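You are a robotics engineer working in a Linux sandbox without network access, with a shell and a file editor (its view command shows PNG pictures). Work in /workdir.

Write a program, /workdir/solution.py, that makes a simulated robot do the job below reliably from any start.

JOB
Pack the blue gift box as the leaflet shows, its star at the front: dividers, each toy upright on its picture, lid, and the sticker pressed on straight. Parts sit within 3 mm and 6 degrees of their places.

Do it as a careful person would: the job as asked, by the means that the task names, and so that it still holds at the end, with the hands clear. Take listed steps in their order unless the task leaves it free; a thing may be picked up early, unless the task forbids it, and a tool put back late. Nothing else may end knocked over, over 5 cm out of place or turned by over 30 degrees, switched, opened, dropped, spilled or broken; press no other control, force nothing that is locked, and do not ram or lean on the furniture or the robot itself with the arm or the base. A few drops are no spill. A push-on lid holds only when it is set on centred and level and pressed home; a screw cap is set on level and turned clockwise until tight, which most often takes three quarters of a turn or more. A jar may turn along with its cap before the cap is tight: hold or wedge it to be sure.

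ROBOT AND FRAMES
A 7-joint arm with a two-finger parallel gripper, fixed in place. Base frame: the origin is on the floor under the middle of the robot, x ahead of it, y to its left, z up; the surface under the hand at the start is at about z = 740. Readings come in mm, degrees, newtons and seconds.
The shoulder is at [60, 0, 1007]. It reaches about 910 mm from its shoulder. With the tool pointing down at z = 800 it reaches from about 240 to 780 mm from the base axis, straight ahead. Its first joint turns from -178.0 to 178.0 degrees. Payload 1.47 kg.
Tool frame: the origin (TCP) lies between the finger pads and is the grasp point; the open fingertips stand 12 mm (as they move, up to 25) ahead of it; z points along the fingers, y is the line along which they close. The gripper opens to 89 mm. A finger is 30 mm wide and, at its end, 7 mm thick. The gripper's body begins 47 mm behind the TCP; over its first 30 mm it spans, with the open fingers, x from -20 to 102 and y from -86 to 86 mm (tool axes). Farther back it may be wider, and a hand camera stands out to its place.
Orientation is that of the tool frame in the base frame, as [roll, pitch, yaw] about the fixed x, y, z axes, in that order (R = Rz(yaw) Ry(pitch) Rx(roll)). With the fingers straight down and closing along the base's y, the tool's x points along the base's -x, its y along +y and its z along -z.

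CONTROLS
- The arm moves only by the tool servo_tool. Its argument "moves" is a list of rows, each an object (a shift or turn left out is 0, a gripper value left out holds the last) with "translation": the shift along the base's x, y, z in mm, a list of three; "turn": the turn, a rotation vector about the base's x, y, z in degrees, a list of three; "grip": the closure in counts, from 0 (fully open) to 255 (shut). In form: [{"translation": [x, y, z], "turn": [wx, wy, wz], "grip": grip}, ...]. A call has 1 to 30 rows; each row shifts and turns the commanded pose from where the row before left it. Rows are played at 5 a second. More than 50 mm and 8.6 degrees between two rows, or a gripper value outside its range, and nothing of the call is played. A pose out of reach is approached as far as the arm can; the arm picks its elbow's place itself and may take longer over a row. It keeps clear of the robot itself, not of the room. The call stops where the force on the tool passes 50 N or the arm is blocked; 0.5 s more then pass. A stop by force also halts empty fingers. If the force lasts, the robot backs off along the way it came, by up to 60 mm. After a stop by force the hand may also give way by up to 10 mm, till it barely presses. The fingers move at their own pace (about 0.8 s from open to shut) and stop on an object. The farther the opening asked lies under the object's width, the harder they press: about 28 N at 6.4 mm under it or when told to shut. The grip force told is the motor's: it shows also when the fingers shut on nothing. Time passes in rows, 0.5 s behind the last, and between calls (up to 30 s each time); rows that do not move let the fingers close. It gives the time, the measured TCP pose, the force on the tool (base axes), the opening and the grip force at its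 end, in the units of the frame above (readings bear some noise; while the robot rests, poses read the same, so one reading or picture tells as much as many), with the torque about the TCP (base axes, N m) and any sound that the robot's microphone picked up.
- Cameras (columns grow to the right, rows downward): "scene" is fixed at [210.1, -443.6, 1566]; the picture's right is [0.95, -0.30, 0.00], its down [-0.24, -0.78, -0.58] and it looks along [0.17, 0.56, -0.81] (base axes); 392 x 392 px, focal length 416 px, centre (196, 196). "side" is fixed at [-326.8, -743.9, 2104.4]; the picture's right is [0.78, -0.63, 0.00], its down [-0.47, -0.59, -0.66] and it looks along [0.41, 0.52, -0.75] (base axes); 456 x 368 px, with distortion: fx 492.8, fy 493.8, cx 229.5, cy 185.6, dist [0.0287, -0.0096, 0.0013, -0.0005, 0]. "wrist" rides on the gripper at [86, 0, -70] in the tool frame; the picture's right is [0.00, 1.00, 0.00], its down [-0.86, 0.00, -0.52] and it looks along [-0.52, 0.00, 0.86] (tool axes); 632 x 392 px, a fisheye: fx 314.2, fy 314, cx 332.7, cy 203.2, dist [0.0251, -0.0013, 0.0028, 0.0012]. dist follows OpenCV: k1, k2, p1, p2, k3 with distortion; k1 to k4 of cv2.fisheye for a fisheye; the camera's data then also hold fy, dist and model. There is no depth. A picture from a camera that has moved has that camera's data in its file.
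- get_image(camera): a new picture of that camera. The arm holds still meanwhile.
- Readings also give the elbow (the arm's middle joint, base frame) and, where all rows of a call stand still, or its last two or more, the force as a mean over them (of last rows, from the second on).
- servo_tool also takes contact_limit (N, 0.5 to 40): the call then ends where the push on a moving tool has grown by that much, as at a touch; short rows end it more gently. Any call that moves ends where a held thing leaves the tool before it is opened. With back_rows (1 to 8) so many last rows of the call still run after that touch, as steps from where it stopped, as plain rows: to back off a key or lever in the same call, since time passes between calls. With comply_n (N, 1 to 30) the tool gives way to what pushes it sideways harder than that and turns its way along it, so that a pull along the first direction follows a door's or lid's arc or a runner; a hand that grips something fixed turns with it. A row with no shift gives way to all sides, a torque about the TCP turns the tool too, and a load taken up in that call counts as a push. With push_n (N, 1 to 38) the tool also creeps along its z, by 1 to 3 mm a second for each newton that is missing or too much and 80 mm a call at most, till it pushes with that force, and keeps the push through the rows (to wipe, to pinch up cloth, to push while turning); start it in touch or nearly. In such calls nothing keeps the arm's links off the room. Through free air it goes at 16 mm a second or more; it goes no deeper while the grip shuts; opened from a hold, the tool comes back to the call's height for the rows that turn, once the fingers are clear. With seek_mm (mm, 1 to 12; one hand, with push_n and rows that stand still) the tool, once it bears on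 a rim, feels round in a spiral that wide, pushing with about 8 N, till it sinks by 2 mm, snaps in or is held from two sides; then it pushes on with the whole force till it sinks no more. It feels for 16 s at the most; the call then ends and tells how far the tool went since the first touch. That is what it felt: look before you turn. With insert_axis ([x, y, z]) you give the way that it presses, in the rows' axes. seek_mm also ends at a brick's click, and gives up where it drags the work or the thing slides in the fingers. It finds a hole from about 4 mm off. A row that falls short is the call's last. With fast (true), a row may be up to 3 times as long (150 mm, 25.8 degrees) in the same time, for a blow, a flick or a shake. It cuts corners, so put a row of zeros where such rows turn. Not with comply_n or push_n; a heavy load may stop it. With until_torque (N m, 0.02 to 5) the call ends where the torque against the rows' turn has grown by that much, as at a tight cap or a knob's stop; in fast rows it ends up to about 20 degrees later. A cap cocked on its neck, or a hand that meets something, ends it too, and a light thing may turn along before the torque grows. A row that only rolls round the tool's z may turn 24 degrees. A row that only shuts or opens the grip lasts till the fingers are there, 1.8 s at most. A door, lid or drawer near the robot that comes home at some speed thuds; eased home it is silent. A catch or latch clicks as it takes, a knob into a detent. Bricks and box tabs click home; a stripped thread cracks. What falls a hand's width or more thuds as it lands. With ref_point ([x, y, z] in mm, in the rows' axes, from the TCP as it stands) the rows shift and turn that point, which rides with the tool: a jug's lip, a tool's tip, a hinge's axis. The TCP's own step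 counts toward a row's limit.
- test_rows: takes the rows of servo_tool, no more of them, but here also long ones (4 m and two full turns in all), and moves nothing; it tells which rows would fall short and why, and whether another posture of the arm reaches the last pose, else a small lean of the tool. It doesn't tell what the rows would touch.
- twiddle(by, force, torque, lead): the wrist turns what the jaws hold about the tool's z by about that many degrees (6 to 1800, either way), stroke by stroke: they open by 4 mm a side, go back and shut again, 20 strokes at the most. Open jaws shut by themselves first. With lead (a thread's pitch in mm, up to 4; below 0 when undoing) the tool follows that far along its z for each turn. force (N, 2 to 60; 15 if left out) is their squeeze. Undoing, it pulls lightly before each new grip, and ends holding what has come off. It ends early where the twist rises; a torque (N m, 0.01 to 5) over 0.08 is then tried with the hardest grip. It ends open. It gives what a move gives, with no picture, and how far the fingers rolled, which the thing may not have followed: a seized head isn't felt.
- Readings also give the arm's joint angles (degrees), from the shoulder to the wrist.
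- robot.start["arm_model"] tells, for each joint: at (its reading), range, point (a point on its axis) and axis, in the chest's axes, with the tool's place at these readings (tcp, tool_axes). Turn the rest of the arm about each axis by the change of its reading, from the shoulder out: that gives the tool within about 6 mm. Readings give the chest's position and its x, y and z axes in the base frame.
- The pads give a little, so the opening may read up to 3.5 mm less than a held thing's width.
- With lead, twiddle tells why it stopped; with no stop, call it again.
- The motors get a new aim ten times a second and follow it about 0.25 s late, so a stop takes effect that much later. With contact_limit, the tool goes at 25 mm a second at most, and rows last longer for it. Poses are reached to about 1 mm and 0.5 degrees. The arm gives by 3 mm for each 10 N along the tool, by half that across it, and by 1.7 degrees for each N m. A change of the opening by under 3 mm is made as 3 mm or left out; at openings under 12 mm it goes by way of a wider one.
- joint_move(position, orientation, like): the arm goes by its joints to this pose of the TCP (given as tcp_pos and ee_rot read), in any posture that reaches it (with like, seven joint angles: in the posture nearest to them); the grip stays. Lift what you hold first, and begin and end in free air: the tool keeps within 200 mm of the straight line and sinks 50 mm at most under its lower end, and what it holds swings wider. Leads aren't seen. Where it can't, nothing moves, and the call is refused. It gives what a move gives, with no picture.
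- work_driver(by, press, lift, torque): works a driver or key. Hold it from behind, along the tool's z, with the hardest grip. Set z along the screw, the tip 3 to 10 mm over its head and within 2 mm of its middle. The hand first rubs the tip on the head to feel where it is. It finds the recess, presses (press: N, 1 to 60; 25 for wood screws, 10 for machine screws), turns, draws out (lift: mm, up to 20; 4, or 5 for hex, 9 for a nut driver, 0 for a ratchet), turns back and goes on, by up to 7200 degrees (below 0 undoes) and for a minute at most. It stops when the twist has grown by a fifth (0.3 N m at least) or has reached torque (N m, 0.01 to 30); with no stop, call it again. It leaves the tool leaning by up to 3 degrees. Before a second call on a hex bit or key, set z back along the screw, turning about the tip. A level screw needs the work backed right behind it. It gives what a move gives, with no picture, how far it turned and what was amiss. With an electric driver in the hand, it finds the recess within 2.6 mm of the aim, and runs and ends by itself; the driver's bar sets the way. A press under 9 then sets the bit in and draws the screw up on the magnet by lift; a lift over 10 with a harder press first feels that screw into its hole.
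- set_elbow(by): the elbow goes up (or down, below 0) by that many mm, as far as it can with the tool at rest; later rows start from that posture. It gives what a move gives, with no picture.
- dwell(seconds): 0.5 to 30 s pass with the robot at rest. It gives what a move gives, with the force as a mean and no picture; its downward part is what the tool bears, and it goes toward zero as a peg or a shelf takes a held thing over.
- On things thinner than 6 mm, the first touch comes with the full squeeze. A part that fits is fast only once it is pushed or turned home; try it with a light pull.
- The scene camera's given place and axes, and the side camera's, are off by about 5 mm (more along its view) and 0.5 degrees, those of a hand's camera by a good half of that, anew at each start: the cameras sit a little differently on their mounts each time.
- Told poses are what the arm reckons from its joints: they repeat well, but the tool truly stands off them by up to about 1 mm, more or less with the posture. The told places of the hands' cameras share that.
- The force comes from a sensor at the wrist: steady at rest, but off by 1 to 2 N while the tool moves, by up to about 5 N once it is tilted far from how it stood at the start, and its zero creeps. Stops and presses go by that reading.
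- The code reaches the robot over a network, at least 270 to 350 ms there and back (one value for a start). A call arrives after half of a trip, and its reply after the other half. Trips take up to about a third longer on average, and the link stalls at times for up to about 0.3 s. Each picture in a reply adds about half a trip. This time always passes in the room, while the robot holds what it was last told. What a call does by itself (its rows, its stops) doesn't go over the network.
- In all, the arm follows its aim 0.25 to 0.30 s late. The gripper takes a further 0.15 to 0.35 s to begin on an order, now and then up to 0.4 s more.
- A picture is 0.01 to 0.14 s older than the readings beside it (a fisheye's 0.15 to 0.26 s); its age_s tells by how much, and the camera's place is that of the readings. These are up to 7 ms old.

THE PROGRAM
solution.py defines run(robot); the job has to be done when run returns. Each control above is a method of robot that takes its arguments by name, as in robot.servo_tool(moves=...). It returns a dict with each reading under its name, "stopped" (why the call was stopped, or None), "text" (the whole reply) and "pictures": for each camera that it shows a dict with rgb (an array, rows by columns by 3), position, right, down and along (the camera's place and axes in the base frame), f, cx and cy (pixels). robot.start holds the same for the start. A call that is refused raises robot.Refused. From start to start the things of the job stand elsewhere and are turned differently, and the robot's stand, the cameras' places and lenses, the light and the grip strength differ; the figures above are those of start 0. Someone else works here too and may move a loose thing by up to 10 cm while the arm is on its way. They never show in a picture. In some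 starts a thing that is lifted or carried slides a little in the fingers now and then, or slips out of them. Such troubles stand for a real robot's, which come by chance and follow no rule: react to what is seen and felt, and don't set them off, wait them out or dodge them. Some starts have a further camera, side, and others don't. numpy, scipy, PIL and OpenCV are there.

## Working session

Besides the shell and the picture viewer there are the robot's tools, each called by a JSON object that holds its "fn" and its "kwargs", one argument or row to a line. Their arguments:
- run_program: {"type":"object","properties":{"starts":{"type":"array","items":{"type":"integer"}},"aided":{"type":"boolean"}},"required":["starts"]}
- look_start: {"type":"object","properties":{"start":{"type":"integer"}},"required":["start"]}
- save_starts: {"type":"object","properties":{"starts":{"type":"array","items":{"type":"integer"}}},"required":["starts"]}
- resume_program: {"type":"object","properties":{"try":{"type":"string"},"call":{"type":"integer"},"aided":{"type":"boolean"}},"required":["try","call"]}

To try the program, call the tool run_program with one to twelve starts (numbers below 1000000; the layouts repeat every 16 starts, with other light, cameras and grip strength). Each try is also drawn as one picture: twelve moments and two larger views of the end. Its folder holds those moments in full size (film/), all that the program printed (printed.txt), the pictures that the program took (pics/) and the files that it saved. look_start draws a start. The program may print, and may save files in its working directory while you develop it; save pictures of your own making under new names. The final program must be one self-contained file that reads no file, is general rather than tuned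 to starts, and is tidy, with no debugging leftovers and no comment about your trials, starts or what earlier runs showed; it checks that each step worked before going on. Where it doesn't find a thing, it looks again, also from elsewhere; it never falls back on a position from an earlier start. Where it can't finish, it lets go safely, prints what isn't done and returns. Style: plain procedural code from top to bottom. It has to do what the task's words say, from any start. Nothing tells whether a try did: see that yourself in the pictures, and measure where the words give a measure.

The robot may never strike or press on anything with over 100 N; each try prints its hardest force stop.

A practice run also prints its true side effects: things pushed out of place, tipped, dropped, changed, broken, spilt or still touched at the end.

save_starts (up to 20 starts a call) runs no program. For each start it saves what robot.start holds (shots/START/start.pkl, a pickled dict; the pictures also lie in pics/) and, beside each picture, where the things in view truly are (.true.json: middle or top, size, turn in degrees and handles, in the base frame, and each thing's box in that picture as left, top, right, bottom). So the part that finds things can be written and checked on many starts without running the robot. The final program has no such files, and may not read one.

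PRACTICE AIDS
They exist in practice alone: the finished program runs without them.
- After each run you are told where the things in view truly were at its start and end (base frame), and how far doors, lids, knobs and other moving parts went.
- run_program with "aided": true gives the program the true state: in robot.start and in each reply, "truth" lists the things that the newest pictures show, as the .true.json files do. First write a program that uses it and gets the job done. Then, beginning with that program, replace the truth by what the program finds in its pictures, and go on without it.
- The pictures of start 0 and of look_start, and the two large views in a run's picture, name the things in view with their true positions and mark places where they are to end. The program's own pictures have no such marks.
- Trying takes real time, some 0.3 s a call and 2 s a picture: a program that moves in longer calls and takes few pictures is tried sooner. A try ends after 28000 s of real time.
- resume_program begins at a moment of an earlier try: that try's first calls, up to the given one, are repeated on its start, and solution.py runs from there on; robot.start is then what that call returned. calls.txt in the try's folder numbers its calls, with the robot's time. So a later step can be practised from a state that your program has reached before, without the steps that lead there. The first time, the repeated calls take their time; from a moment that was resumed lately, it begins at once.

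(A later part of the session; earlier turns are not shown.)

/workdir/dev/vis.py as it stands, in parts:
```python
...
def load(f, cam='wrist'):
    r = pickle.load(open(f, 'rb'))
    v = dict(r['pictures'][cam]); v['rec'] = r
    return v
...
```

```bash
cd /workdir; cat src/e_steps.py src/f_main.py
```

```text
# ---------------------------------------------------------------- finding things

def survey(robot, radius, side):
    """Pictures all round the front of the robot, looking along the arc to one side."""
    open_to(robot, 89)
    angles = sorted(range(-40, 111, 30), reverse=bool(bearing(ARM['pose'][0]) > 35))
    return [look_from(robot, (polar(angle, radius, 315), pointing(angle + 90 * side, -10))) for angle in angles]


def footprints(kind):
    """The ground that the large things cover, where kind is not to be sought."""
    halves = {'box': (88, 79), 'lid': (92, 83), 'sticker': (20, 20)}
    return [(pose, halves[name]) for name, pose in W['seen'].items() if name in halves and name != kind]


def guesses(robot, kind):
    """Places to try for a thing: where it was last seen, then what more and more pictures show."""
    def likely(views):
        return [pose for pose, _ in seek(views, kind, footprints(kind))]

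    last = W['seen'].get(kind)
    yield from [last] if last else likely(W['survey'])[:2 if kind in DIVIDERS else 1]
    open_to(robot, 89)
    near = last[0] if last else ARM['pose'][0]
    yield from likely([look_from(robot, overhead(near, 330, offset, -25)) for offset in (100, -100)])[:1]
    for radius, side in ((430, -1), (560, 1)):
        W['survey'] = survey(robot, radius, side)
        yield from likely(W['survey'])[:2]


def locate(robot, kind, stand, opening):
    """Finds a thing and ends with the hand at stand(pose) above it. Gives its pose as seen from there, and the view."""
    for pose in guesses(robot, kind):
        open_to(robot, opening)
        for _ in range(3):
            guess = pose
            view = look_from(robot, stand(guess))
            pose = refit([view], kind, guess, STANDING, 16)
            if pose is None:
                break
            if np.less_equal(apart(pose, guess), (6, 4)).all():
                return pose, view
    raise Trouble(f'the {kind} was not found')


def study_table(robot):
    """Finds everything. The box is measured from all sides and felt, and with it the camera's mount."""
    W['survey'] = survey(robot, 430, -1)
    for box in guesses(robot, 'box'):
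        views = [look_from(robot, overhead(box[0], *stand)) for stand in
                 ((260, -60, 0), (230, -90, -30), (260, -180, 0), (340, -180, 0), (330, -270, -30), (260, -300, 0))]
        box, agreement, _ = fit_edges(views, box_edges, box, (15, 15, 5, 0, 0, 5, 4, 4, 4, 0.4, 0.4, 0.4), 16)
        W['mount'] = np.zeros(6)
        if agreement > 0.75:
            box = raised(box, press(robot, outward(box, (0, 0, 4)), heading(box[1][:, 0]), 4, 80))
            box, _, _ = fit_edges(views, box_edges, box, (15, 15, 0, 0, 0, 5, 4, 4, 4, 0.4, 0.4, 0.4), 16)
            W['table'] = box[0][2]
            W['seen']['box'], W['cells'] = read_floor(views + W['survey'], box)
            break
    require('box' in W['seen'], 'the box was not found')
    for kind in ['lid', 'sticker', *TOYS]:
        for pose, _ in seek(W['survey'], kind, footprints(kind))[:1]:
            W['seen'][kind] = pose


def front_kept(box):
    """A new pose of the box, with the front that is nearest to the last one."""
    return box[0], box[1] @ about_z(180 * (box[1][:, 0] @ W['seen']['box'][1][:, 0] < 0))


def keep_box(box):
    """Notes a new pose of the box. What is packed goes along."""
    last, box = W['seen']['box'], front_kept(box)
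    packed = {kind: pose for kind, pose in W['seen'].items() if kind in TOYS and within_box(pose[0])}
    W['seen'].update({kind: (outward(box, inward(last, pose[0])), pose[1]) for kind, pose in packed.items()}, box=box)


def find_box(robot):
    keep_box(locate(robot, 'box', lambda box: overhead(box[0], 250, -180, 0), 89)[0])


def box_stayed(view):
    """Notes the box's pose in a view. True where it is about where it was."""
    last = W['seen']['box']
    box = refit([view], 'box', last, STANDING, 16)
    if box:
        keep_box(box)
    return bool(box) and apart(box, last)[0] < 5


def holds(robot, check, *arguments):
    """Makes a check by touch. Where it fails the box may have been moved, so that is found anew for a second one."""
    if check(robot, *arguments):
        return True
    find_box(robot)
    return check(robot, *arguments)


def in_box(x, y, z, yaw):
    """A place in the box's frame, turned by yaw or its opposite, whichever suits the arm."""
    box = W['seen']['box']
    front = heading(box[1][:, 0])
    return np.array([x, y, z], float), about_z(easy_yaw(outward(box, (x, y, z)), front + yaw) - front)


# ---------------------------------------------------------------- taking and placing

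def seize(robot, kind, place, grasp, narrowest):
    """Grips the thing at a place from above. Its x axis is taken to lie along the fingers' faces."""
    opening = ARM['width']
    travel(robot, raised(grasp, 60))
    move(robot, raised(grasp, 28))
    require(move(robot, grasp, 5, contact_limit=6), f'the fingers met something at the {kind}')
    grip(robot, 0)
    require(narrowest < ARM['width'] < opening - 3, f'the fingers missed the {kind}')
    held = compose(inverse(ARM['aim']), (place, about_z(heading(grasp[1][:, 1]) - 90)))
    along, across = unit(held[1][:, 0] * [1, 0, 1]), np.array([0.0, 1.0, 0.0])
    LOAD.update(kind=kind, narrowest=narrowest, source=grasp,
                held=(held[0] * [1, 0, 1], np.array([along, across, np.cross(along, across)]).T))
    W['fallen'].pop(kind, None)


def take(robot, kind, place, grasp, narrowest):
    seize(robot, kind, place, grasp, narrowest)
    lift(robot, 30, 8)
    lift(robot, 52, 20)


def let_go(robot, wider):
    LOAD.clear()
    grip(robot, ARM['width'] + wider)
    lift(robot, 28, 10)
    lift(robot, 50)


def sink(robot, pose):
    """Lowers the tool to a pose and on until it bears. Gives how far above the pose it stopped."""
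    if move(robot, raised(pose, 6), 3, contact_limit=5):
        move(robot, raised(pose, -6), 1.5, contact_limit=5)
    return ARM['pose'][0][2] - pose[0][2]


def free_hand(robot):
    """Sets a load down where it was taken, and leaves the hand above the things. It keeps the sticker."""
    if LOAD.get('kind') == 'sticker':
        lift(robot, 60, 5)
        return
    if LOAD:
        source = LOAD['source']
        lift(robot, max(source[0][2] + 75 - ARM['pose'][0][2], 0), 15)
        travel(robot, raised(source, 75))
        sink(robot, source)
    let_go(robot, 10)


def goal(place):
    """The tool pose that has the load at a place in the box's frame."""
    return compose(compose(W['seen']['box'], place), inverse(LOAD['held']))


def measure_load(view):
    """Corrects the pose of the load in the tool's frame."""
    if LOAD['kind'] not in TOYS:
        spread = (6, 2, 6, 4, 4, 3) if LOAD['kind'] == 'lid' else (6, 1, 0, 0, 0, 0)
        pose = refit([view], LOAD['kind'], compose(view['tool'], LOAD['held']), spread, 24)
        if pose:
            LOAD['held'] = compose(inverse(view['tool']), pose)


def line_up(robot, place, hover):
    """Hovers above a place in the box's frame, and measures from there the load and, unless that hides it, the box."""
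    for _ in range(4):
        before = goal(place)
        view = look_from(robot, raised(before, hover))
        measure_load(view)
        box = W['seen']['box'] if LOAD['kind'] == 'lid' else refit([view], 'box', W['seen']['box'], STANDING, 16)
        if box is None:
            find_box(robot)
        else:
            keep_box(box)
            if apart(goal(place), before)[0] < 12:
                return
    raise Trouble('the box would not stay in place')


def press(robot, place, yaw, force, hover):
    """Presses on a place with the shut fingertips, from a height and back. Gives how far above it they stopped."""
    pose = tips_at(place, pointing(easy_yaw(place, yaw)), 0)
    open_to(robot, 0)
    travel(robot, raised(pose, hover))
    if move(robot, raised(pose, 3), 5, contact_limit=force):
        move(robot, raised(pose, -4 - force * 0.35), 1, contact_limit=force)
    height = ARM['pose'][0][2] - pose[0][2]
    lift(robot, hover - height)
    return height


# ---------------------------------------------------------------- dividers

def divider_grasp(pose):
    return tips_at(pose[0] - 13 * UP, pointing(easy_yaw(pose[0], heading(pose[1][:, 0])), -12), 3)


def slip_between_walls(robot, place):
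    """Dips the divider's near end into the box, leads it to the wall and levels it. True where it is between the walls."""
    corner = np.array([-DIVIDERS[LOAD['kind']][0] / 2, 0, -36])

    def dipped(gap, height, slope):
        axes = turn([0, -slope, 0])
        return goal(compose(place, (corner + [gap, 0, height] - axes @ corner, axes)))

    move(robot, dipped(2.5, 66, 4))
    return follow(robot, [dipped(2.5, 50, 4), dipped(-0.7, 50, 4), dipped(-1.9, 50, 0)], 1.5, contact_limit=5)


def divider_seated(robot, kind, place):
    """Presses near both ends of a divider's place. True where its top edge is felt there."""
    top = compose(W['seen']['box'], place)
    spots = outward(top, grid((27 - DIVIDERS[kind][0] / 2, DIVIDERS[kind][0] / 2 - 27), (0,)))
    return max(abs(press(robot, spot, heading(top[1][:, 0]), 6, 45)) for spot in spots) < 3


def slide_down(robot, place):
    """Lowers the divider from between the walls into its guides. True where it went down."""
    for aside in (0, 0, 0.8, -0.8):
        view = look(robot)
        measure_load(view)
        if not box_stayed(view):
            break
        aim = goal(nudged(place, np.array([0, aside, 0, 0, 0, 0])))
        move(robot, raised(aim, 43), 3, contact_limit=5)
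        height = sink(robot, aim)
        if height < 7:
            return True
        lift(robot, 50 - height, 5)
    return False


def fit_divider(robot, kind, x, y, yaw):
    pose, _ = locate(robot, kind, lambda guess: raised(divider_grasp(guess), 90), 20)
    take(robot, kind, pose[0], divider_grasp(pose), 1.5)
    place = in_box(x, y, 40, yaw)
    for _ in range(3):
        line_up(robot, place, 92)
        if slip_between_walls(robot, place) and slide_down(robot, place):
            let_go(robot, 10)
            require(holds(robot, divider_seated, kind, place), f'a {kind} is not down in its guides')
            return
        lift(robot, 40, 10)
    raise Trouble(f'a {kind} would not go in')


# ---------------------------------------------------------------- toys

def grip_width(kind):
    outline = np.array(TOYS[kind][0])
    return 2 * np.interp(np.arange(GRIP_HEIGHT.get(kind, 37.5), 52), *outline.T, right=0).max()


def obstacles(kind):
    """Points on the upper outlines of what stands about."""
    ring = np.array([about_z(angle)[:, 0] * 15 for angle in range(0, 360, 20)]) + 24 * UP
    shapes = {'box': np.vstack([frame_marks(88, 79), frame_marks(85, 76)]) + 62 * UP,
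              'lid': frame_marks(45, 10) + 44 * UP,
              'sticker': np.vstack([frame_marks(22, 28), frame_marks(56, 55) + [0, 52, 0]])}
    return np.vstack([outward(pose, shapes.get(name, ring)) for name, pose in W['seen'].items() if name != kind])


def clearance(tool, opening, points):
    """How far the hand at a pose stays from the points; below zero where they are in its way."""
    x, y, z = inward(tool, points).T
    tip, half = tip_reach(opening), opening / 2
    parts = ((0, 15, half + 7, tip), (0, 15, half + 13, tip - 8), (0, 18, half + 28, tip - 38), (41, 61, 86, -47))
    gaps = np.array([[abs(x - middle) - long, abs(y) - wide, z - front] for middle, long, wide, front in parts])
    return (np.linalg.norm(np.maximum(gaps, 0), axis=1) + np.minimum(gaps.max(1), 0)).min()


def toy_grasp(kind, pose):
    """The grasp from above, and its opening, that keeps the hand clear of the neighbours and the arm within reach."""
    around = obstacles(kind)
    around = around[np.argsort(np.linalg.norm(around - pose[0], axis=1))[:400]]
    tips = pose[0] + (GRIP_HEIGHT.get(kind, 37.5) - 26) * UP
    front = heading(W['seen']['box'][1][:, 0])
    options = []
    for yaw, pitch, lean, spare in product(range(0, 360, 15), (0, -7, 7, -14, 14, -21, 21, -28), (0, -6, 6), (14, 8)):
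        grasp = tips_at(tips, pointing(front + yaw, pitch) @ turn([lean, 0, 0]), grip_width(kind))
        if abs(roll(grasp)) < 150:
            opening = grip_width(kind) + spare
            strain = max(205 - stretch(grasp), stretch(raised(grasp, 30)) - 638, 0)
            options.append((max(12 - clearance(grasp, opening, around), 0) ** 2 + 3 * strain + abs(pitch)
                            + 5 * abs(lean) - 5 * spare + abs(roll(grasp)) / 30, grasp, opening))
    return min(options, key=lambda option: option[0])[1:]


def find_toy(robot, kind):
    """Looks straight down on a toy. Gives how far it stands from its place in the box."""
    def stand(guess):
        return camera_at(guess[0], 210, pointing(heading(toy_grasp(kind, guess)[0][1][:, 1]) - 90, -15))

    pose, view = locate(robot, kind, stand, 60)
    if within_box(pose[0]) and not box_stayed(view):
        find_box(robot)
    W['seen'][kind] = pose
    return np.linalg.norm(inward(W['seen']['box'], pose[0])[:2] - W['cells'][kind])


def toy_place(kind):
    """A toy's place in the box. The fingers close along a wall, and in a corner they lean away from the other."""
    x, y = W['cells'][kind]
    place = in_box(x, y, 30, 0 if 76 - abs(y) > 85 - abs(x) else 90)
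    lean = np.clip(grip_width(kind) / 2 - 10.5, 0, 5) if x and y else 0
    axes = turn([0, -np.sign(x) * lean, 0])
    return place[0] - 26 * UP + 26 * axes[:, 2], axes @ place[1]


def pack_toy(robot, kind):
    if find_toy(robot, kind) < 2:
        return
    grasp, opening = toy_grasp(kind, W['seen'][kind])
    open_to(robot, opening)
    take(robot, kind, W['seen'][kind][0], grasp, 6)
    place = toy_place(kind)
    for _ in range(2):
        line_up(robot, place, 85)
        move(robot, raised(goal(place), 62))
        height = sink(robot, goal(place))
        if height < 8:
            let_go(robot, 8)
            W['seen'][kind] = compose(W['seen']['box'], (np.array([*W['cells'][kind], 30]), np.eye(3)))
            require(find_toy(robot, kind) < 2, f'the {kind} is not on its picture')
            return
        lift(robot, 70 - height, 10)
    raise Trouble(f'the {kind} would not go in')


# ---------------------------------------------------------------- lid

def lid_grasp(pose):
    """The grasp across the bow's knot, leaning as far as the arm's reach needs."""
    yaw = easy_yaw(pose[0], heading(pose[1][:, 0]))
    for pitch in range(0, -36, -5):
        grasp = tips_at(outward(pose, (0, 0, 25.5 + 15 * np.sin(np.radians(-pitch)))), pointing(yaw, pitch), 19)
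        if stretch(raised(grasp, 30)) < 638:
            break
    return grasp


def lid_seated(robot):
    """Presses on the bow's knot, harder if need be. True where the lid is right down."""
    box = W['seen']['box']
    return any(abs(press(robot, outward(box, (0, 0, 83)), heading(box[1][:, 0]), force, 35)) < 1.5 for force in (20, 36))


def press_lid(robot):
    require(holds(robot, lid_seated), 'the lid is not right down')


def close_lid(robot):
    find_box(robot)
    W['seen']['lid'], _ = locate(robot, 'lid', lambda guess: raised(lid_grasp(guess), 110), 36)
    take(robot, 'lid', W['seen']['lid'][0], lid_grasp(W['seen']['lid']), 12)
    place = in_box(0, 0, 43, 0)
    for aside in ((0, 0), (0, 0), (1, 1), (-1, -1), (1, -1), (-1, 1)):
        line_up(robot, place, 60)
        aim = goal(nudged(place, np.array([*aside, 0, 0, 0, 0])))
        move(robot, raised(aim, 30))
        height = sink(robot, aim)
        if height < 15:
            let_go(robot, 16)
            del W['seen']['lid']
            W['closed'] = True
            return
        lift(robot, 35 - height, 10)
    raise Trouble('the lid would not go on')


# ---------------------------------------------------------------- sticker

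def pinch(frame, along, height, lean):
    """A tool pose with the fingertips over a frame's y axis, their faces across it, leaning to point along it."""
    return compose(frame, tips_at(np.array([0, along, height]), turn([lean, 0, 0]) @ pointing(W['flip']), 3))


def sticker_place(box):
    return compose(front_kept(box), (np.array([53, -47, 65.5]), np.eye(3)))


def over_feeder(sticker):
    """A stand above the sticker, with the hand that way round in which its last joint suits the feeder and the lid."""
    def strain(flip):
        at_feeder, at_lid = (abs(roll((pose[0], pose[1] @ pointing(flip))))
                             for pose in (sticker, sticker_place(W['seen']['box'])))
        return max(at_feeder, at_lid - 30)

    W['flip'] = min((0, 180), key=strain)
    return pinch(sticker, -10, 85, 0)


def peel_sticker(robot):
    """Scoops the overhanging end up on one finger, pinches it and peels the sticker off its feeder."""
    sticker, _ = locate(robot, 'sticker', over_feeder, 32)
    W['seen']['sticker'] = sticker
    open_to(robot, 18)
    move(robot, pinch(sticker, -38, 40, 42))
    require(move(robot, pinch(sticker, -38, -2, 42), 5, contact_limit=8), 'the hand met something at the feeder')
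    follow(robot, [pinch(sticker, -15.6, -2, 42), pinch(sticker, -13, 4, 42)], 2)
    grip(robot, 0)
    move(robot, pinch(sticker, -21, 36, 42), 3)
    follow(robot, [pinch(sticker, -21, 96, 42), pinch(sticker, -21, 110, 10)], 10)
    require(refit([look(robot)], 'sticker', sticker, STANDING, 8) is None, 'the sticker stayed on its feeder')
    LOAD.update(kind='sticker', narrowest=-1, held=(42 * UP, np.eye(3)))


def rolling_out(frame):
    """Tool poses that lay the hanging sticker down while its free edge stays in place."""
    slopes = np.radians([(80, 80), (65, 70), (45, 58), (20, 41), (0, 28), (0, -5)])
    return [pinch(frame, 26.6 - 18.7 * np.cos(pair).sum(), 8.5 + 18.7 * np.sin(pair).sum(), 10) for pair in slopes]


def roll_out(robot):
    """Rolls the sticker out on the lid, anew where it lies off its place. Gives the frame in which it was laid."""
    seat = np.zeros(3), np.eye(3)
    for _ in range(4):
        keep_box(locate(robot, 'box', lambda box: raised(rolling_out(sticker_place(box))[0], 35), 0)[0])
        frame = compose(sticker_place(W['seen']['box']), seat)
        path = rolling_out(frame)
        if not box_stayed(look_from(robot, raised(path[0], 6))):
            continue
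        follow(robot, path, 2, contact_limit=3)
        view = look(robot)
        if box_stayed(view):
            laid = refit([view], 'free end', sticker_place(W['seen']['box']), (5, 5, 0, 0, 0, 1), 10)
            if not laid or apart(laid, sticker_place(W['seen']['box']))[0] < 2.8:
                return frame
            seat = compose(inverse(laid), frame)
        follow(robot, path[-2::-1] + [raised(path[0], 10)], 1)
    raise Trouble('the sticker would not lie on its place')


def lay_sticker(robot):
    """Puts the sticker on the lid. One finger holds it down while the other comes off its glue."""
    if not LOAD:
        peel_sticker(robot)
    frame = roll_out(robot)
    LOAD.clear()
    grip(robot, 18)
    follow(robot, [pinch(frame, -15, 3, 0), pinch(frame, -16, -8, 0)], 1.5, contact_limit=8)
    let_go(robot, 22)


def find_sticker(robot):
    """Looks down on the closed box. Gives the sticker's pose."""
    box, view = locate(robot, 'box', lambda guess: overhead(sticker_place(guess)[0], 220, -180, -15), 89)
    keep_box(box)
    sticker = refit([view], 'sticker', sticker_place(box), STANDING, 16)
    require(sticker, 'the sticker is not on the lid')
    return sticker


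def press_sticker(robot):
    """Presses the sticker on all over, and tries the lid once more."""
    before = find_sticker(robot)
    for spot in outward(before, grid((-7, 7), (20, 7, -7, -20))):
        require(abs(press(robot, spot, heading(before[1][:, 0]), 12, 25)) < 3, 'the sticker was not felt')
    press_lid(robot)
    after = find_sticker(robot)
    require(apart(before, after)[0] < 12, 'the box moved under the fingers')
    return np.less(apart(after, sticker_place(W['seen']['box'])), (3, 6)).all()


# ---------------------------------------------------------------- the job

def persist(robot, step, *arguments):
    """Does a step. Where it goes wrong, frees the hand and tries again."""
    for left in range(5, -1, -1):
        try:
            return step(robot, *arguments)
        except Trouble:
            try:
                free_hand(robot)
            except Trouble:
                let_go(robot, 10)
            if not left:
                raise


def run(robot):
    note(robot.start)
    to_do = ['dividers', 'toys', 'lid', 'sticker']
    try:
        persist(robot, study_table)
        for kind, x, y, yaw in (('long divider', 0, 24.75, 0), ('long divider', 0, -24.75, 0),
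                                ('short divider', 27.75, 0, 90), ('short divider', -27.75, 0, 90)):
            persist(robot, fit_divider, kind, x, y, yaw)
        to_do.remove('dividers')
        # The second round finds any toy that was pushed off its picture in the meantime.
        for kind in 2 * list(W['cells']):
            persist(robot, pack_toy, kind)
        to_do.remove('toys')
        persist(robot, close_lid)
        persist(robot, press_lid)
        to_do.remove('lid')
        persist(robot, lay_sticker)
        require(persist(robot, press_sticker), 'the sticker is not straight on its place')
        print('The gift box is packed.')
    except Trouble as trouble:
        print(f'Not done: {", ".join(to_do)}, because {trouble}.')
```

```bash
cd /workdir; for f in dbg.py lib.py show.sh x2.py x1.py m.py t14.py t15.py t16.py judge.py; do echo "=== $f"; cat dev/$f; done
```

```text
=== dbg.py


# ======== practice wrapper
import pickle, sys, time
np.set_printoptions(precision=1, suppress=True, linewidth=200)
_LOG = open('log.txt', 'w'); _N = {'pic': 0, 'call': 0, 'truth': [], 'all': {}}
def _log(*a): print(*a, file=_LOG, flush=True)
def _p(pose): return None if pose is None else f"{pose[0]} {Rotation.from_matrix(pose[1]).as_euler('xyz', degrees=True)}"
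def _chain():
    f = sys._getframe(2); o = []
    while f and f.f_code.co_name not in ('run', '_run'):
        if f.f_code.co_name[0] not in '<_' and f.f_code.co_name not in ('follow', 'g', 'look', 'look_from', 'persist'): o.append(f.f_code.co_name)
        f = f.f_back
    return '<'.join(o[:3])
def _held():
    T = [t for t in _N['truth'] if LOAD and LOAD['kind'] in t['name']]
    if not T: return ''
    t = min(T, key=lambda t: np.linalg.norm(t['centre'] - outward(ARM['pose'], (0, 0, 30))))
    return f"HELD {t['name']} {inward(ARM['pose'], t['centre'])} tilt {t['tilt']} w {ARM['width']}"
class _Spy:
    def __init__(s, r): s.r = r; s.start = r.start; s.Refused = r.Refused
    def __getattr__(s, n):
        def call(**k):
            _N['call'] += 1
            try: r = getattr(s.r, n)(**k)
            except s.r.Refused as e:
                _N['call'] -= 1; _log('  REFUSED', n, str(e)[:160], k if n == 'joint_move' else ''); raise
            if n == 'get_image':
                name = f"p{_N['pic']:03d}"; _N['pic'] += 1; _N['truth'] = r.get('truth', [])
                pickle.dump(dict(r, p=ARM['pose'][0], R=ARM['pose'][1], width=ARM['width'], W={k: v for k, v in W.items() if k != 'survey'}, LOAD=dict(LOAD), call=_N['call']), open(name + '.pkl', 'wb'))
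                _log(f"#{_N['call']} {name}", _chain(), _held())
            else:
                snd = [l for l in r['text'].split('\n') if 'sound' in l or 'heard' in l]
                _log(f" #{_N['call']} {r['time_s']:.0f}s", _chain(), r['tcp_pos'], 'F', r['contact_force'], 'w', r['width'], 'q', [int(a) for a in r['joint angles']], *(['STOP', r['stopped'][15:50]] if r['stopped'] else []), *snd)
                if snd or (r['stopped'] and 'contact_limit' not in k): print('!', _N['call'], _chain(), LOAD.get('kind'), round(r['tcp_pos'][2]), (r['stopped'] or '')[15:45], *snd)
            return r
        return call
def _wrap(name, fmt):
    if name not in globals(): return
    f = globals()[name]
    def g(*a, **k):
        r = f(*a, **k); _log('   ', name, fmt(r, *a)); return r
    globals()[name] = g
def _tr(kind, pose):
    t = [t for t in _N['truth'] if kind.replace('free end', 'sticker') in t['name']]
    if not t or pose is None: return ''
    t = min(t, key=lambda t: np.linalg.norm(t['centre'] - pose[0])); return f"TRUE {t['centre']} {t['yaw']} tilt {t['tilt']}"
def _rel(kind):
    b = [t for t in _N['truth'] if 'gift box' in t['name']]; t = [t for t in _N['truth'] if kind in t['name']]
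    if not b or not t: return None
    box = W['seen']['box']
    return box[1].T @ (np.array(t[0]['centre']) - b[0]['centre'])
_wrap('refit', lambda r, v, kind, pose, *a: f"{kind} {_p(r)} d {None if r is None else inward(pose, r[0])} q {_N.get('q', 0):.2f} {_tr(kind, r or pose)}")
_wrap('measure_load', lambda r, v: f"{LOAD['kind']} {_p(LOAD['held'])}")
_wrap('seek', lambda r, v, kind, *a: f"{kind} {[(p[0][:2].round().tolist(), round(float(q), 2)) for p, q in r[:3]]}")
_wrap('study_table', lambda r, *a: f"{W['mount']} {_p(W['seen']['box'])} {list(W['cells'])}")
_wrap('find_toy', lambda r, robot, kind: f"{kind} {r:.1f} " + (f"ERR {inward(W['seen']['box'], W['seen'][kind][0])[:2] - W['cells'][kind]} true {None if _rel(kind) is None else _rel(kind)[:2] - W['cells'][kind]}" if r < 30 else ''))
for _n in ('sink', 'press'): _wrap(_n, lambda r, *a: f'{r:.1f}')
for _n in ('slip_between_walls', 'divider_seated', 'lid_seated'): _wrap(_n, lambda r, *a: r)
for _n in ('fit_edges', 'fit_toy'):
    def _g(*a, _f=globals()[_n], **k):
        r = _f(*a, **k); _N['q'] = r[1]; return r
    globals()[_n] = _g
def _sticker(r, *a):
    t = [t for t in _N['truth'] if 'sticker' in t['name']]; b = [t for t in _N['truth'] if 'lid' in t['name']]; R = W['seen']['box'][1]
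    if t and b: print('sticker true', (R.T @ (np.array(t[0]['centre']) - b[0]['centre']) - [53, -47, 0])[:2], int(wrap(t[0]['yaw'] - heading(R[:, 0])).round()), t[0]['foot_top_z'], 'lid', b[0]['foot_top_z'], 'flip', W['flip'], 'lays', _N.get('lays'))
_wrap('press_sticker', _sticker)
def _rf(v, kind, pose, *a, _f=refit):
    r = _f(v, kind, pose, *a)
    if kind == 'free end' or kind == 'sticker' and W['closed'] and within_box(pose[0]): _N.setdefault('lays', []).append(r and inward(pose, r[0])[:2].round(1).tolist())
    return r
refit = _rf
def _toys(robot, _f=close_lid):
    if 'said' not in _N:
        _N['said'] = 1; print('toys', ' '.join(f"{k[:4]} {v}" for k, v in _N['all'].items()), 'table', round(W['table'], 1))
    return _f(robot)
close_lid = _toys
def _ft(robot, kind, _f=find_toy):
    r = _f(robot, kind); e = _rel(kind)
    _N['all'][kind] = f"{r:.1f}/{np.nan if e is None else np.linalg.norm(e[:2] - W['cells'][kind]):.1f}"
    return r
find_toy = _ft
def _init(s, text):
    Exception.__init__(s, text); print('T', _N['call'], text); _log('TROUBLE', text)
Trouble.__init__ = _init
_run = run
def run(robot):
    t = time.process_time()
    try: _run(_Spy(robot))
    except Trouble as e: print('GAVE UP', e)
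    finally: print('cpu', round(time.process_time() - t), 'pics', _N['pic'])
=== lib.py
import glob,pickle,time,sys
for f in ('a_head','b_vision','c_find'):
    try: exec(compile(open(f'/workdir/src/{f}.py').read(),f,'exec'))
    except FileNotFoundError: pass
np.set_printoptions(precision=2, suppress=True, linewidth=200)
RUNS=sorted(glob.glob('/workdir/runs/01[12]_start*'))
def things(d):
    T={}
    for f in [d+'/start.pkl']+sorted(glob.glob(d+'/sv*.pkl')+glob.glob(d+'/cal*.pkl')):
        for t in pickle.load(open(f,'rb'))['truth']: T[(t['name'],tuple(t['centre']))]=t
    o={}
    for (n,c),t in T.items(): o.setdefault(n.replace('wooden ',''),[]).append(np.r_[c,t['yaw']])
    return o
def lv(f):
    r=pickle.load(open(f if f.endswith('pkl') else f+'.pkl','rb'))
    v=make_view(r['pictures']['wrist'],r['width']); v['raw']=r['pictures']['wrist']['rgb']; v['rec']=r
    return v
def save(f, im): cv2.imwrite('/workdir/v/' + f + '.png', np.ascontiguousarray(im[:, :, ::-1]) if im.ndim == 3 else im)
PAL=np.array([(190,160,110),(255,255,255),(40,40,40),(40,70,200),(250,220,0),(220,20,20),(20,170,40),(0,170,170),(130,40,170),(255,130,200),(255,130,0),(120,70,30),(150,150,150),(230,230,170)],float)
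def paint(v): return np.clip(np.tensordot(v['class']*v['free'],PAL[:len(v['class'])],(0,0)),0,255).astype(np.uint8)
def mont(O,nc,sc=1,name='t'):
    O=list(O)
    while len(O)%nc: O.append(O[0]*0)
    save(name,cv2.resize(np.vstack([np.hstack(O[i:i+nc]) for i in range(0,len(O),nc)]),None,fx=sc,fy=sc,interpolation=cv2.INTER_CUBIC if sc>1 else cv2.INTER_AREA))

def lw(n):
    f=n if n.startswith('/') else '/workdir/runs/'+n; f=f[:-4] if f.endswith('.pkl') else f
    W.update(pickle.load(open(f+'.pkl','rb')).get('W',{})); return lv(f)
def tru(v,kind,near=None):
    T=[t for t in v['rec']['truth'] if kind in t['name']]
    return min(T,key=lambda t:np.linalg.norm(t['centre']-(v['tool'][0] if near is None else near))) if T else None
def piclog(run):
    import re
    return [(m.group(1),l) for l in open(f'/workdir/runs/{run}/log.txt') if (m:=re.match(r'#\d+ (p\d+)',l))]
def draw_toy(im,v,kind,pose,sc=1,off=(0,0),col=(0,255,0)):
    for r in toy_rings(kind)[0]: cv2.polylines(im,[np.int32(((project(v,outward(pose,r))-off+.5)*sc)*16)],True,col,1,cv2.LINE_AA,4)

def drops(prefix):
    import re
    o=[]
    for d in sorted(glob.glob(f'/workdir/runs/{prefix}_start*')):
        for l in open(d+'/printed.txt'):
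            m=re.match(r'DROP (.*?) [\d.]+ pics (\d+) from \[(.*?)\] to \[(.*?)\].* tilt (\d+) yaw (\S+)',l)
            if m: o.append(dict(run=d.split('/')[-1],kind=m[1],pic=int(m[2]),near=np.array(m[3].split(),float),at=np.array(m[4].split(','),float),tilt=int(m[5]),yaw=float(m[6])))
    return o
def dviews(d): return [lw(f"{d['run']}/p{d['pic']+k:03d}") for k in range(6)]
=== show.sh
show () 
{ 
    grep -n "" runs/$1/log.txt | sed -E 's/ q \[[^]]*\]//; s/ +/ /g; s/\[ /[/g' | awk -v a="#$2 " -v n=$3 'index($0,a)&&!f{f=1} f&&n-->0' | cut -c1-${4:-165};
    echo
}
=== x2.py


def _views(robot, kind, tag):
    open_to(robot, 89)
    lift(robot, 60)
    near = _N['drop']
    n0 = _N['pic']
    for offset in (100, -100):
        look_from(robot, overhead(near, 330, offset, -25))
    T = [t for t in _N['truth'] if kind in t['name'] and not any(np.linalg.norm(np.array(t['centre']) - c) < 2 for c in _N['rest'])]
    if not T: print('LOST', kind); return
    t = min(T, key=lambda t: np.linalg.norm(t['centre'] - near)); c = np.array(t['centre'])
    if c[2] < 700 or np.hypot(*(c - SHOULDER)[:2]) > 650: print('FAR', kind, c); return
    c = c + np.append(RNG.normal(0, 6, 2), 0)
    for stand in ((250, 90, -31), (240, 90, -5), (240, -60, -8), (240, -150, -8)):
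        look_from(robot, overhead(c, *stand))
    print('DROP', kind, tag, 'pics', n0, 'from', near.round(), 'to', t['centre'], 'inbox', inward(W['seen']['box'], t['centre']).round(), 'tilt', t['tilt'], 'yaw', t['yaw'], t['foot_top_z'])


def _drop(robot, kind, end, wobble):
    start = ARM['aim']; share = RNG.uniform(0.0, 1.0) if kind in DIVIDERS else 1 - RNG.uniform(0.0, 1.0) ** 1.6
    spin = bearing(end[0]) - bearing(start[0]) - roll(end) + roll(start)
    mid = start[0] + share * (end[0] - start[0]), turn(np.append(RNG.normal(0, wobble, 2), 0)) @ about_z(spin * share) @ start[1]
    d = unit(end[0] - start[0]) * 20
    travel(robot, (mid[0] - 3 * d, mid[1]))
    _N['rest'] = [np.array(t['centre']) for t in _N['truth'] if kind in t['name'] and np.linalg.norm(t['centre'] - _N['src']) > 25]
    LOAD.clear()
    note(robot.servo_tool(moves=[{'translation': d.tolist(), 'grip': 60}] * 5))
    _N['drop'] = mid[0] * [1, 1, 0] + [0, 0, 760]
    _views(robot, kind, round(share, 2))


def run(robot):
    global RNG
    note(robot.start)
    RNG = np.random.default_rng(int(robot.start['pictures']['wrist']['rgb'].sum()))
    study_table(robot)
    plan = (('long divider', 0, 24.75, 0), ('long divider', 0, -24.75, 0), ('short divider', 27.75, 0, 90), ('short divider', -27.75, 0, 90))
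    if MODE == 'toys':
        for p in plan: persist(robot, fit_divider, *p)
        for kind in W['cells']:
            try:
                pose = W['seen'][kind]
                pose = refit([look_from(robot, camera_at(pose[0], 210, pointing(heading(toy_grasp(kind, pose)[0][1][:, 1]) - 90, -15)))], kind, pose, STANDING)
                if pose is None: print('skip', kind); continue
                W['seen'][kind] = pose; _N['src'] = pose[0]
                grasp, opening = toy_grasp(kind, pose)
                open_to(robot, opening)
                take(robot, kind, pose[0], grasp, 6)
                _drop(robot, kind, raised(goal(toy_place(kind)), 85), 10)
            except Trouble: free_hand(robot)
    else:
        for kind, x, y, yaw in plan:
            try:
                T = [t for t in robot.start['truth'] + _N['truth'] if kind in t['name']]
                found = seek(W['survey'], kind, footprints(kind))
                for guess, _ in found[:2]:
                    open_to(robot, 20)
                    pose = refit([look_from(robot, raised(divider_grasp(guess), 90))], kind, guess, STANDING, 16)
                    if pose: break
                if not pose: print('skip', kind); continue
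                _N['src'] = pose[0] - 18 * UP
                take(robot, kind, pose[0], divider_grasp(pose), 1.5)
                _drop(robot, kind, raised(goal(in_box(x, y, 40, yaw)), 92), 2)
            except Trouble: free_hand(robot)
=== x1.py


def run(robot):
    note(robot.start)
    study_table(robot)
    print('table', round(W['table'], 2), W['mount'])
    persist(robot, close_lid)
    persist(robot, lay_sticker)
    persist(robot, press_sticker)
=== m.py
MODE='toys'
=== t14.py
from lib import *
DIRS=[np.eye(3), turn([180,0,0])]+[about_z(y)@turn([0,t,0]) for t,n in ((45,8),(90,12),(135,8)) for y in np.arange(n)*360/n]
def toy_tries(views, kind, place):
    rings, classes = toy_rings(kind)
    camera = eye(views[0])[0]
    tries = []
    for height in (14, 32, 50, 70, 95):
        spot = place + (camera - place) * (W['table'] + height - place[2]) / (camera[2] - place[2])
        parts = [window(view, spot, 2.0) for view in views]
        poses = [(spot + shift * axes[:, 2], axes) for axes in DIRS for shift in (-7, 7)]
        tries += [(sum(cover(rings[:, ::2], classes, pose, part)[0].sum() for part in parts), pose) for pose in poses]
    return tries
def worth(views,kind,pose):
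    rings, classes = toy_rings(kind)
    return sum(cover(rings, classes, pose, window(v,pose[0],1.0))[0].sum() for v in views)/len(views)
def wide(views,kind):
    tries=[]
    for pose,s in scan(views,kind,8):
        t=toy_tries(best_views(views,pose[0],3),kind,pose[0]); tries+=sorted(t,key=lambda t:-t[0])[:2]
    tries=sorted(tries,key=lambda t:-t[0])[:5]
    fits=[fit_toy(best_views(views,p[0],3),kind,p,(20,20,20,40,40,0),1.5) for _,p in tries]
    return sorted([(worth(views,kind,p),p,q) for p,q in fits],key=lambda f:-f[0])
def close(views,kind,place):
    tries=sorted(toy_tries(views,kind,place),key=lambda t:-t[0])[:6]
    fits=[fit_toy(views,kind,p,(20,20,20,40,40,0),1.5) for _,p in tries]
    p=max(fits,key=lambda f:worth(views,kind,f[0]))[0]
    return fit_toy(views,kind,p,(20,20,20,40,40,0),0.6)
if __name__=='__main__':
  O=[]
  for d in drops('033'):
    V=dviews(d); t=time.time(); kind=d['kind']
    F=wide(V[:2],kind); w,p,q=F[0]
    nxt=[f for f in F if np.linalg.norm(f[1][0]-p[0])>30]
    t1=time.time()-t
    P,Q=close(V[2:5],kind,p[0] if np.linalg.norm(p[0]-d['at'])<40 else d['at'])
    c=outward(P,(0,0,-3 if kind=='drum' else .4))
    print(d['run'][-3:],f"{kind:10s} z {d['at'][2]-740:3.0f} tilt {d['tilt']:3d} | wide w {w:4.0f} q {q:.2f} err {np.linalg.norm(p[0]-d['at']):5.1f} next {nxt[0][0] if nxt else 0:4.0f} | close q {Q:.2f} err {c-d['at']} tilt {tilt(P):.0f}  {t1:.1f}s {time.time()-t-t1:.1f}s",flush=True)
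    for v in V[2:3]:
        u=np.clip(project(v,P[0]).astype(int),60,[572,332]); im=cv2.resize(v['raw'][u[1]-60:u[1]+60,u[0]-60:u[0]+60],None,fx=1.5,fy=1.5,interpolation=cv2.INTER_CUBIC).copy(); draw_toy(im,v,kind,P,1.5,u-60); O.append(im)
  mont(O,8)
=== t15.py
from t14 import *
import lib
for d in drops('033'):
    V=dviews(d); box=W['seen']['box']
    P,Q=close(V[2:5],d['kind'],d['at']); out=[f"TRUE {Q:.2f}/{likeness(V[2:5],d['kind'],P):.2f} |"]
    for k2,cell in W['cells'].items():
        pl=outward(box,(*cell,8))
        if np.linalg.norm((pl-d['at'])[:2])>110 or k2 not in ('rocket','lighthouse','cupcake'): continue
        P,Q=close(V[2:5],k2,pl)
        real=[t for t in V[2]['rec']['truth'] if k2 in t['name'] and np.linalg.norm(t['centre']-P[0])<12]
        out.append(f"{k2[:4]}{'*' if real else ''} {Q:.2f}/{likeness(V[2:5],k2,P):.2f}")
    print(d['run'][-3:],d['kind'],' '.join(out),flush=True)
=== t16.py
from lib import *
def plate_terms(kind):
    length, colour = DIVIDERS[kind]
    xs = np.linspace(3 - length / 2, length / 2 - 3, 8)
    halo = np.vstack([grid(xs, (0,), (-42, 6)), grid(xs, (-7, 7), (-18,)), grid((-length / 2 - 6, length / 2 + 6), (0,), (-5, -18, -31, -12, -24))])
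    return [(grid(xs, (0,), (-4, -18, -32)), [colour], 1.0), (halo, [colour], -0.7)]
def plate_edges(kind, camera):
    length, colour = DIVIDERS[kind]
    return block_outline((-length / 2, -1.5, -36), (length / 2, 1.5, 0), colour, camera, 3)
def hunt(views, terms, near, wobble, avoid=()):
    rng = np.random.default_rng(0)
    marks = np.vstack([t[0] for t in terms]); middle = marks.mean(0)
    def worth(x, layers):
        axes = Rotation.from_euler('xyz', x[:, 3:], True).as_matrix()
        score = 0
        for (pts, _, weight), ls in zip(terms, layers):
            P = x[:, None, :3] + (pts - middle) @ axes.transpose(0, 2, 1)
            score = score + weight * np.mean([sample(l, project(v, P)) for v, l in zip(views, ls)], axis=(0, 2))
            if weight > 0:
                score = score - 0.02 * np.maximum(W['table'] - P[..., 2].min(1), 0)
        for a in avoid:
            score = score - (np.linalg.norm(x[:, :3] - a, axis=1) < 12)
        return score
    x = np.append(near[:2], [W['table'] + 45, 0, 0, 0]) + rng.uniform(-1, 1, (12000, 6)) * [100, 100, 42, wobble, 50, 90]
    for blur, keep, step in ((6, 500, 8), (3, 200, 4), (1.5, 60, 2)):
        layers = [[cv2.GaussianBlur(sum(v['class'][CLASS[n]] for n in names) * v['free'] + 0.4 * (1 - v['free']), (0, 0), blur) for v in views] for _, names, _ in terms]
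        s = worth(x, layers); o = np.argsort(-s)[:keep]; x, s = x[o], s[o]
        for _ in range(12000 // keep * 2 if keep > 100 else 80):
            y = x + rng.normal(0, step, x.shape) * [1, 1, 1, 3, 0.7, 0.7] * rng.uniform(0.2, 1.2, (keep, 1))
            t = worth(y, layers); b = t > s; x[b], s[b] = y[b], t[b]
    out = []
    for k in np.argsort(-s):
        if all(np.linalg.norm((x[k] - y)[:3]) > 6 or abs(wrap(2 * (x[k] - y)[3])) > 30 for y, _ in out): out.append((x[k], s[k]))
    R = lambda y: Rotation.from_euler('xyz', y[3:], True).as_matrix()
    return [((y[:3] - R(y) @ middle, R(y)), q) for y, q in out[:4]]
def draw(im, v, kind, P, col=(0,255,0)):
    L = DIVIDERS[kind][0] / 2
    pts = np.vstack([np.linspace(a, b, 12) for a, b in (((-L,0,0),(L,0,0)),((L,0,0),(L,0,-36)),((L,0,-36),(-L,0,-36)),((-L,0,-36),(-L,0,0)))])
    cv2.polylines(im, [np.int32(project(v, outward(P, pts)) * 16)], True, col, 1, cv2.LINE_AA, 4)
    cv2.circle(im, tuple(np.int32(project(v, P[0]))), 3, (255,0,0), -1)
def slots_on_top(views, kind, pose):
    x = 27.75 if kind == 'long divider' else 24.75
    def shown(zs):
        spots = grid((-x, x), (0,), zs)
        total = 0
        for v in views:
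            c = [np.log(sample(v['rgb'], project(v, outward(pose, spots[:, None] + [[d, 0, 0] for d in ds]))) + 10) for ds in ((-1.5, -0.75, 0, 0.75, 1.5), (-6, 6))]
            total += np.linalg.norm(c[0] - c[1].mean(1, keepdims=True), axis=-1).max(1).mean()
        return total / len(views)
    return shown((-5, -8, -11)), shown((-31, -28, -25))
if __name__ == '__main__':
  O = []
  for d in drops('032'):
    V = dviews(d); kind = d['kind']; t = time.time()
    avoid = [np.array(t_['centre']) for v in V for t_ in v['rec']['truth'] if kind in t_['name'] and np.linalg.norm(t_['centre'] - d['at']) > 13]
    F = hunt(V[2:5], plate_terms(kind), d['near'], 90, avoid); t1 = time.time() - t
    G = [fit_edges(V[2:5], partial(plate_edges, kind), p, (8, 8, 8, 15, 8, 8), 8)[:2] for p, s in F]
    k = max(range(len(G)), key=lambda k: G[k][1] + F[k][1]); P, Q = G[k]
    a, b = slots_on_top(V[2:5], kind, P)
    if (a > b) != (kind == 'long divider'): P = nudged(P, np.array([0, 0, -36, 180, 0, 0]))
    print(d['run'][-3:], kind[:5], d['tilt'], '|', ' '.join(f"{s:.2f}/{g[1]:.2f}/{np.linalg.norm(outward(g[0],(0,0,-18))-d['at']):.0f}" for (p, s), g in zip(F, G)), '| err', outward(P, (0, 0, -18)) - d['at'], f'tilt {tilt(P):.0f} slots {a:.2f} {b:.2f} {t1:.1f}s', flush=True)
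    im = V[2]['raw'].copy(); draw(im, V[2], kind, P); O.append(im[:340, 116:536])
  mont(O, 5, 0.75)
=== judge.py
import sys,re,glob,json,pickle,numpy as np
np.set_printoptions(precision=1,suppress=True,linewidth=200)
CELL=dict(zip('rocket tree skittle toadstool lighthouse bell tower cupcake drum'.split(),[(x,y) for y in (49.5,0,-49.5) for x in (55.5,0,-55.5)]))
for d in sorted(sum([glob.glob(f'/workdir/runs/{a}*') for a in sys.argv[1:]],[])):
    print(d, [f.split('/')[-1] for f in glob.glob(d+'/*') if not f.endswith('.pkl')]); break
```

```bash
cd /workdir; python3 - <<'E'
import pickle,numpy as np
for s in (0,5,10):
    r=pickle.load(open(f'shots/{s}/start.pkl','rb'))
    import json,glob
    T={}
    for f in glob.glob(f'shots/{s}/pics/*.true.json'):
        j=json.load(open(f)); j=j if isinstance(j,list) else j.get('things',j)
        for t in j: T[t['name'],tuple(t['centre'])]=t
    print(s)
    for t in T.values(): print('  ',t['name'],t['centre'],t.get('size'),t.get('yaw'))
E
cat runs/032_start*/printed.txt | grep -E "DROP|LOST|FAR" | sed -E 's/ +/ /g' | cut -c1-170; grep -H "slipped" runs/0[23]*/printed.txt
```

```text
0
   toy gift box [479.0, 163.0, 771.0] [176.0, 158.0, 62.0] -89.0
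   long divider [356.0, 451.0, 763.0] [169.0, 3.0, 36.0] -77.0
   short divider [323.0, 444.0, 763.0] [151.0, 3.0, 36.0] -77.0
   long divider [423.0, 466.0, 763.0] [169.0, 3.0, 36.0] -77.0
   short divider [390.0, 459.0, 763.0] [151.0, 3.0, 36.0] -77.0
   wooden skittle [333.0, -241.0, 766.0] [30.0, 30.0, 53.0] -172.0
   wooden tree [415.0, -26.0, 766.0] [36.0, 36.0, 53.0] -120.0
   wooden rocket [562.0, -111.0, 766.0] [34.0, 34.0, 53.0] -168.0
   wooden bell [590.0, 23.0, 766.0] [36.0, 36.0, 52.0] 13.0
   wooden lighthouse [356.0, 197.0, 766.0] [32.0, 32.0, 53.0] 69.0
   wooden toadstool [279.0, 25.0, 766.0] [32.0, 32.0, 52.0] -101.0
   wooden drum [290.0, 252.0, 763.0] [32.0, 32.0, 46.0] -27.0
   wooden cupcake [349.0, 280.0, 766.0] [35.0, 35.0, 52.0] -160.0
   wooden tower [391.0, -210.0, 766.0] [31.0, 31.0, 53.0] -69.0
   ribboned lid [547.0, 405.0, 762.0] [184.0, 166.0, 45.0] -90.0
   gift sticker [610.0, -116.0, 816.0] [44.0, 56.0, 0.0] -96.0
5
   toy gift box [467.0, 298.0, 771.0] [176.0, 158.0, 62.0] 27.0
   long divider [336.0, 545.0, 763.0] [169.0, 3.0, 36.0] -82.0
   short divider [303.0, 541.0, 763.0] [151.0, 3.0, 36.0] -82.0
   long divider [404.0, 555.0, 763.0] [169.0, 3.0, 36.0] -82.0
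   short divider [370.0, 550.0, 763.0] [151.0, 3.0, 36.0] -82.0
   wooden skittle [311.0, 49.0, 766.0] [30.0, 30.0, 53.0] -20.0
   wooden tree [563.0, 131.0, 766.0] [36.0, 36.0, 53.0] 25.0
   wooden rocket [424.0, -237.0, 766.0] [34.0, 34.0, 53.0] 57.0
   wooden bell [440.0, -128.0, 766.0] [36.0, 36.0, 52.0] 49.0
   wooden lighthouse [408.0, -48.0, 766.0] [32.0, 32.0, 53.0] -63.0
   wooden toadstool [353.0, -79.0, 766.0] [32.0, 32.0, 52.0] 5.0
   wooden drum [401.0, 49.0, 763.0] [32.0, 32.0, 46.0] 157.0
   wooden cupcake [302.0, 319.0, 766.0] [35.0, 35.0, 52.0] 172.0
   wooden tower [611.0, -121.0, 766.0] [31.0, 31.0, 53.0] -111.0
   ribboned lid [550.0, 531.0, 762.0] [184.0, 166.0, 45.0] 85.0
   gift sticker [509.0, 1.0, 816.0] [44.0, 56.0, 0.0] -77.0
10
   toy gift box [327.0, 506.0, 771.0] [176.0, 158.0, 62.0] 53.0
   long divider [2.0, 618.0, 763.0] [169.0, 3.0, 36.0] -55.0
   short divider [-25.0, 598.0, 763.0] [151.0, 3.0, 36.0] -55.0
   long divider [58.0, 657.0, 763.0] [169.0, 3.0, 36.0] -55.0
   short divider [30.0, 637.0, 763.0] [151.0, 3.0, 36.0] -55.0
   wooden skittle [455.0, 76.0, 766.0] [30.0, 30.0, 53.0] 45.0
   wooden tree [571.0, 207.0, 766.0] [36.0, 36.0, 53.0] -154.0
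   wooden rocket [460.0, 415.0, 766.0] [34.0, 34.0, 53.0] -117.0
   wooden bell [403.0, 314.0, 766.0] [36.0, 36.0, 52.0] -69.0
   wooden lighthouse [483.0, 352.0, 766.0] [32.0, 32.0, 53.0] 127.0
   wooden toadstool [274.0, 340.0, 766.0] [32.0, 32.0, 52.0] -173.0
   wooden drum [108.0, 407.0, 763.0] [32.0, 32.0, 46.0] -103.0
   wooden cupcake [330.0, 266.0, 766.0] [35.0, 35.0, 52.0] -22.0
   wooden tower [436.0, 247.0, 766.0] [31.0, 31.0, 53.0] -173.0
   ribboned lid [150.0, 739.0, 762.0] [184.0, 166.0, 45.0] -45.0
   gift sticker [596.0, 446.0, 816.0] [44.0, 56.0, 0.0] -66.0
DROP long divider 0.62 pics 13 from [219. 534. 760.] to [161.0, 551.0, 795.0] inbox [-143. -42. 55.] tilt 64 yaw -51.0 [760.0, 830.0]
DROP long divider 0.75 pics 21 from [237. 511. 760.] to [176.0, 564.0, 789.0] inbox [-141. -22. 49.] tilt 60 yaw -66.0 [742.0, 837.0]
DROP short divider 0.33 pics 28 from [132. 526. 760.] to [95.0, 525.0, 754.0] inbox [-176. -105. 14.] tilt 85 yaw -65.0 [740.0, 768.0]
DROP short divider 0.86 pics 36 from [246. 518. 760.] to [225.0, 547.0, 798.0] inbox [-92. -3. 58.] tilt 59 yaw -97.0 [739.0, 858.0]
DROP long divider 0.45 pics 13 from [417. 316. 760.] to [380.0, 344.0, 754.0] inbox [-104. -93. 14.] tilt 46 yaw -95.0 [740.0, 767.0]
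DROP long divider 0.73 pics 21 from [403. 275. 760.] to [378.0, 311.0, 758.0] inbox [-71. -94. 18.] tilt 47 yaw -95.0 [744.0, 772.0]
DROP short divider 0.59 pics 28 from [377. 284. 760.] to [350.0, 309.0, 775.0] inbox [ -68. -122. 35.] tilt 14 yaw -143.0 [740.0, 811.0]
DROP short divider 0.68 pics 36 from [419. 304. 760.] to [401.0, 333.0, 785.0] inbox [-93. -72. 45.] tilt 23 yaw -148.0 [739.0, 831.0]
DROP long divider 0.0 pics 13 from [357. 444. 760.] to [356.0, 453.0, 763.0] inbox [-292. -117. 24.] tilt 0 yaw -78.0 [745.0, 781.0]
DROP long divider 0.85 pics 20 from [439. 201. 760.] to [424.0, 250.0, 820.0] inbox [-88. -53. 81.] tilt 0 yaw -87.0 [802.0, 838.0]
DROP short divider 0.29 pics 27 from [367. 350. 760.] to [362.0, 384.0, 754.0] inbox [-223. -112. 15.] tilt 93 yaw -95.0 [740.0, 768.0]
DROP short divider 0.48 pics 35 from [429. 328. 760.] to [393.0, 387.0, 766.0] inbox [-225. -81. 27.] tilt 107 yaw -107.0 [746.0, 786.0]
DROP long divider 0.52 pics 13 from [388. 295. 760.] to [373.0, 331.0, 792.0] inbox [-157. -30. 53.] tilt 58 yaw -74.0 [754.0, 829.0]
DROP short divider 0.79 pics 22 from [421. 210. 760.] to [429.0, 230.0, 766.0] inbox [-45. -1. 27.] tilt 98 yaw -160.0 [744.0, 789.0]
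DROP short divider 0.4 pics 30 from [332. 333. 760.] to [318.0, 352.0, 758.0] inbox [-191. -78. 19.] tilt 81 yaw -109.0 [740.0, 775.0]
FAR long divider [ 39. 659. 773.]
DROP short divider 0.23 pics 18 from [ 83. 607. 760.] to [64.0, 629.0, 759.0] inbox [-182. -92. 19.] tilt 90 yaw -69.0 [758.0, 761.0]
DROP long divider 0.84 pics 13 from [262. 577. 760.] to [217.0, 587.0, 809.0] inbox [-65. -13. 70.] tilt 38 yaw -45.0 [743.0, 876.0]
DROP long divider 0.18 pics 21 from [ 78. 583. 760.] to [33.0, 601.0, 763.0] inbox [-208. -130. 24.] tilt 0 yaw -54.0 [745.0, 781.0]
DROP short divider 0.28 pics 28 from [127. 591. 760.] to [79.0, 611.0, 773.0] inbox [-182. -91. 34.] tilt 1 yaw -76.0 [755.0, 791.0]
DROP short divider 0.41 pics 36 from [107. 571. 760.] to [91.0, 587.0, 759.0] inbox [-157. -100. 20.] tilt 90 yaw -78.0 [758.0, 761.0]
runs/025_start0/printed.txt:T 598 the lid slipped out of the fingers
runs/031_start200/printed.txt:T 192 the rocket slipped out of the fingers
runs/031_start200/printed.txt:T 403 the cupcake slipped out of the fingers
runs/031_start202/printed.txt:T 382 the cupcake slipped out of the fingers
runs/031_start204/printed.txt:T 52 the long divider slipped out of the fingers
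runs/031_start204/printed.txt:T 229 the tree slipped out of the fingers
runs/033_start215/printed.txt:T 351 the bell slipped out of the fingers
```

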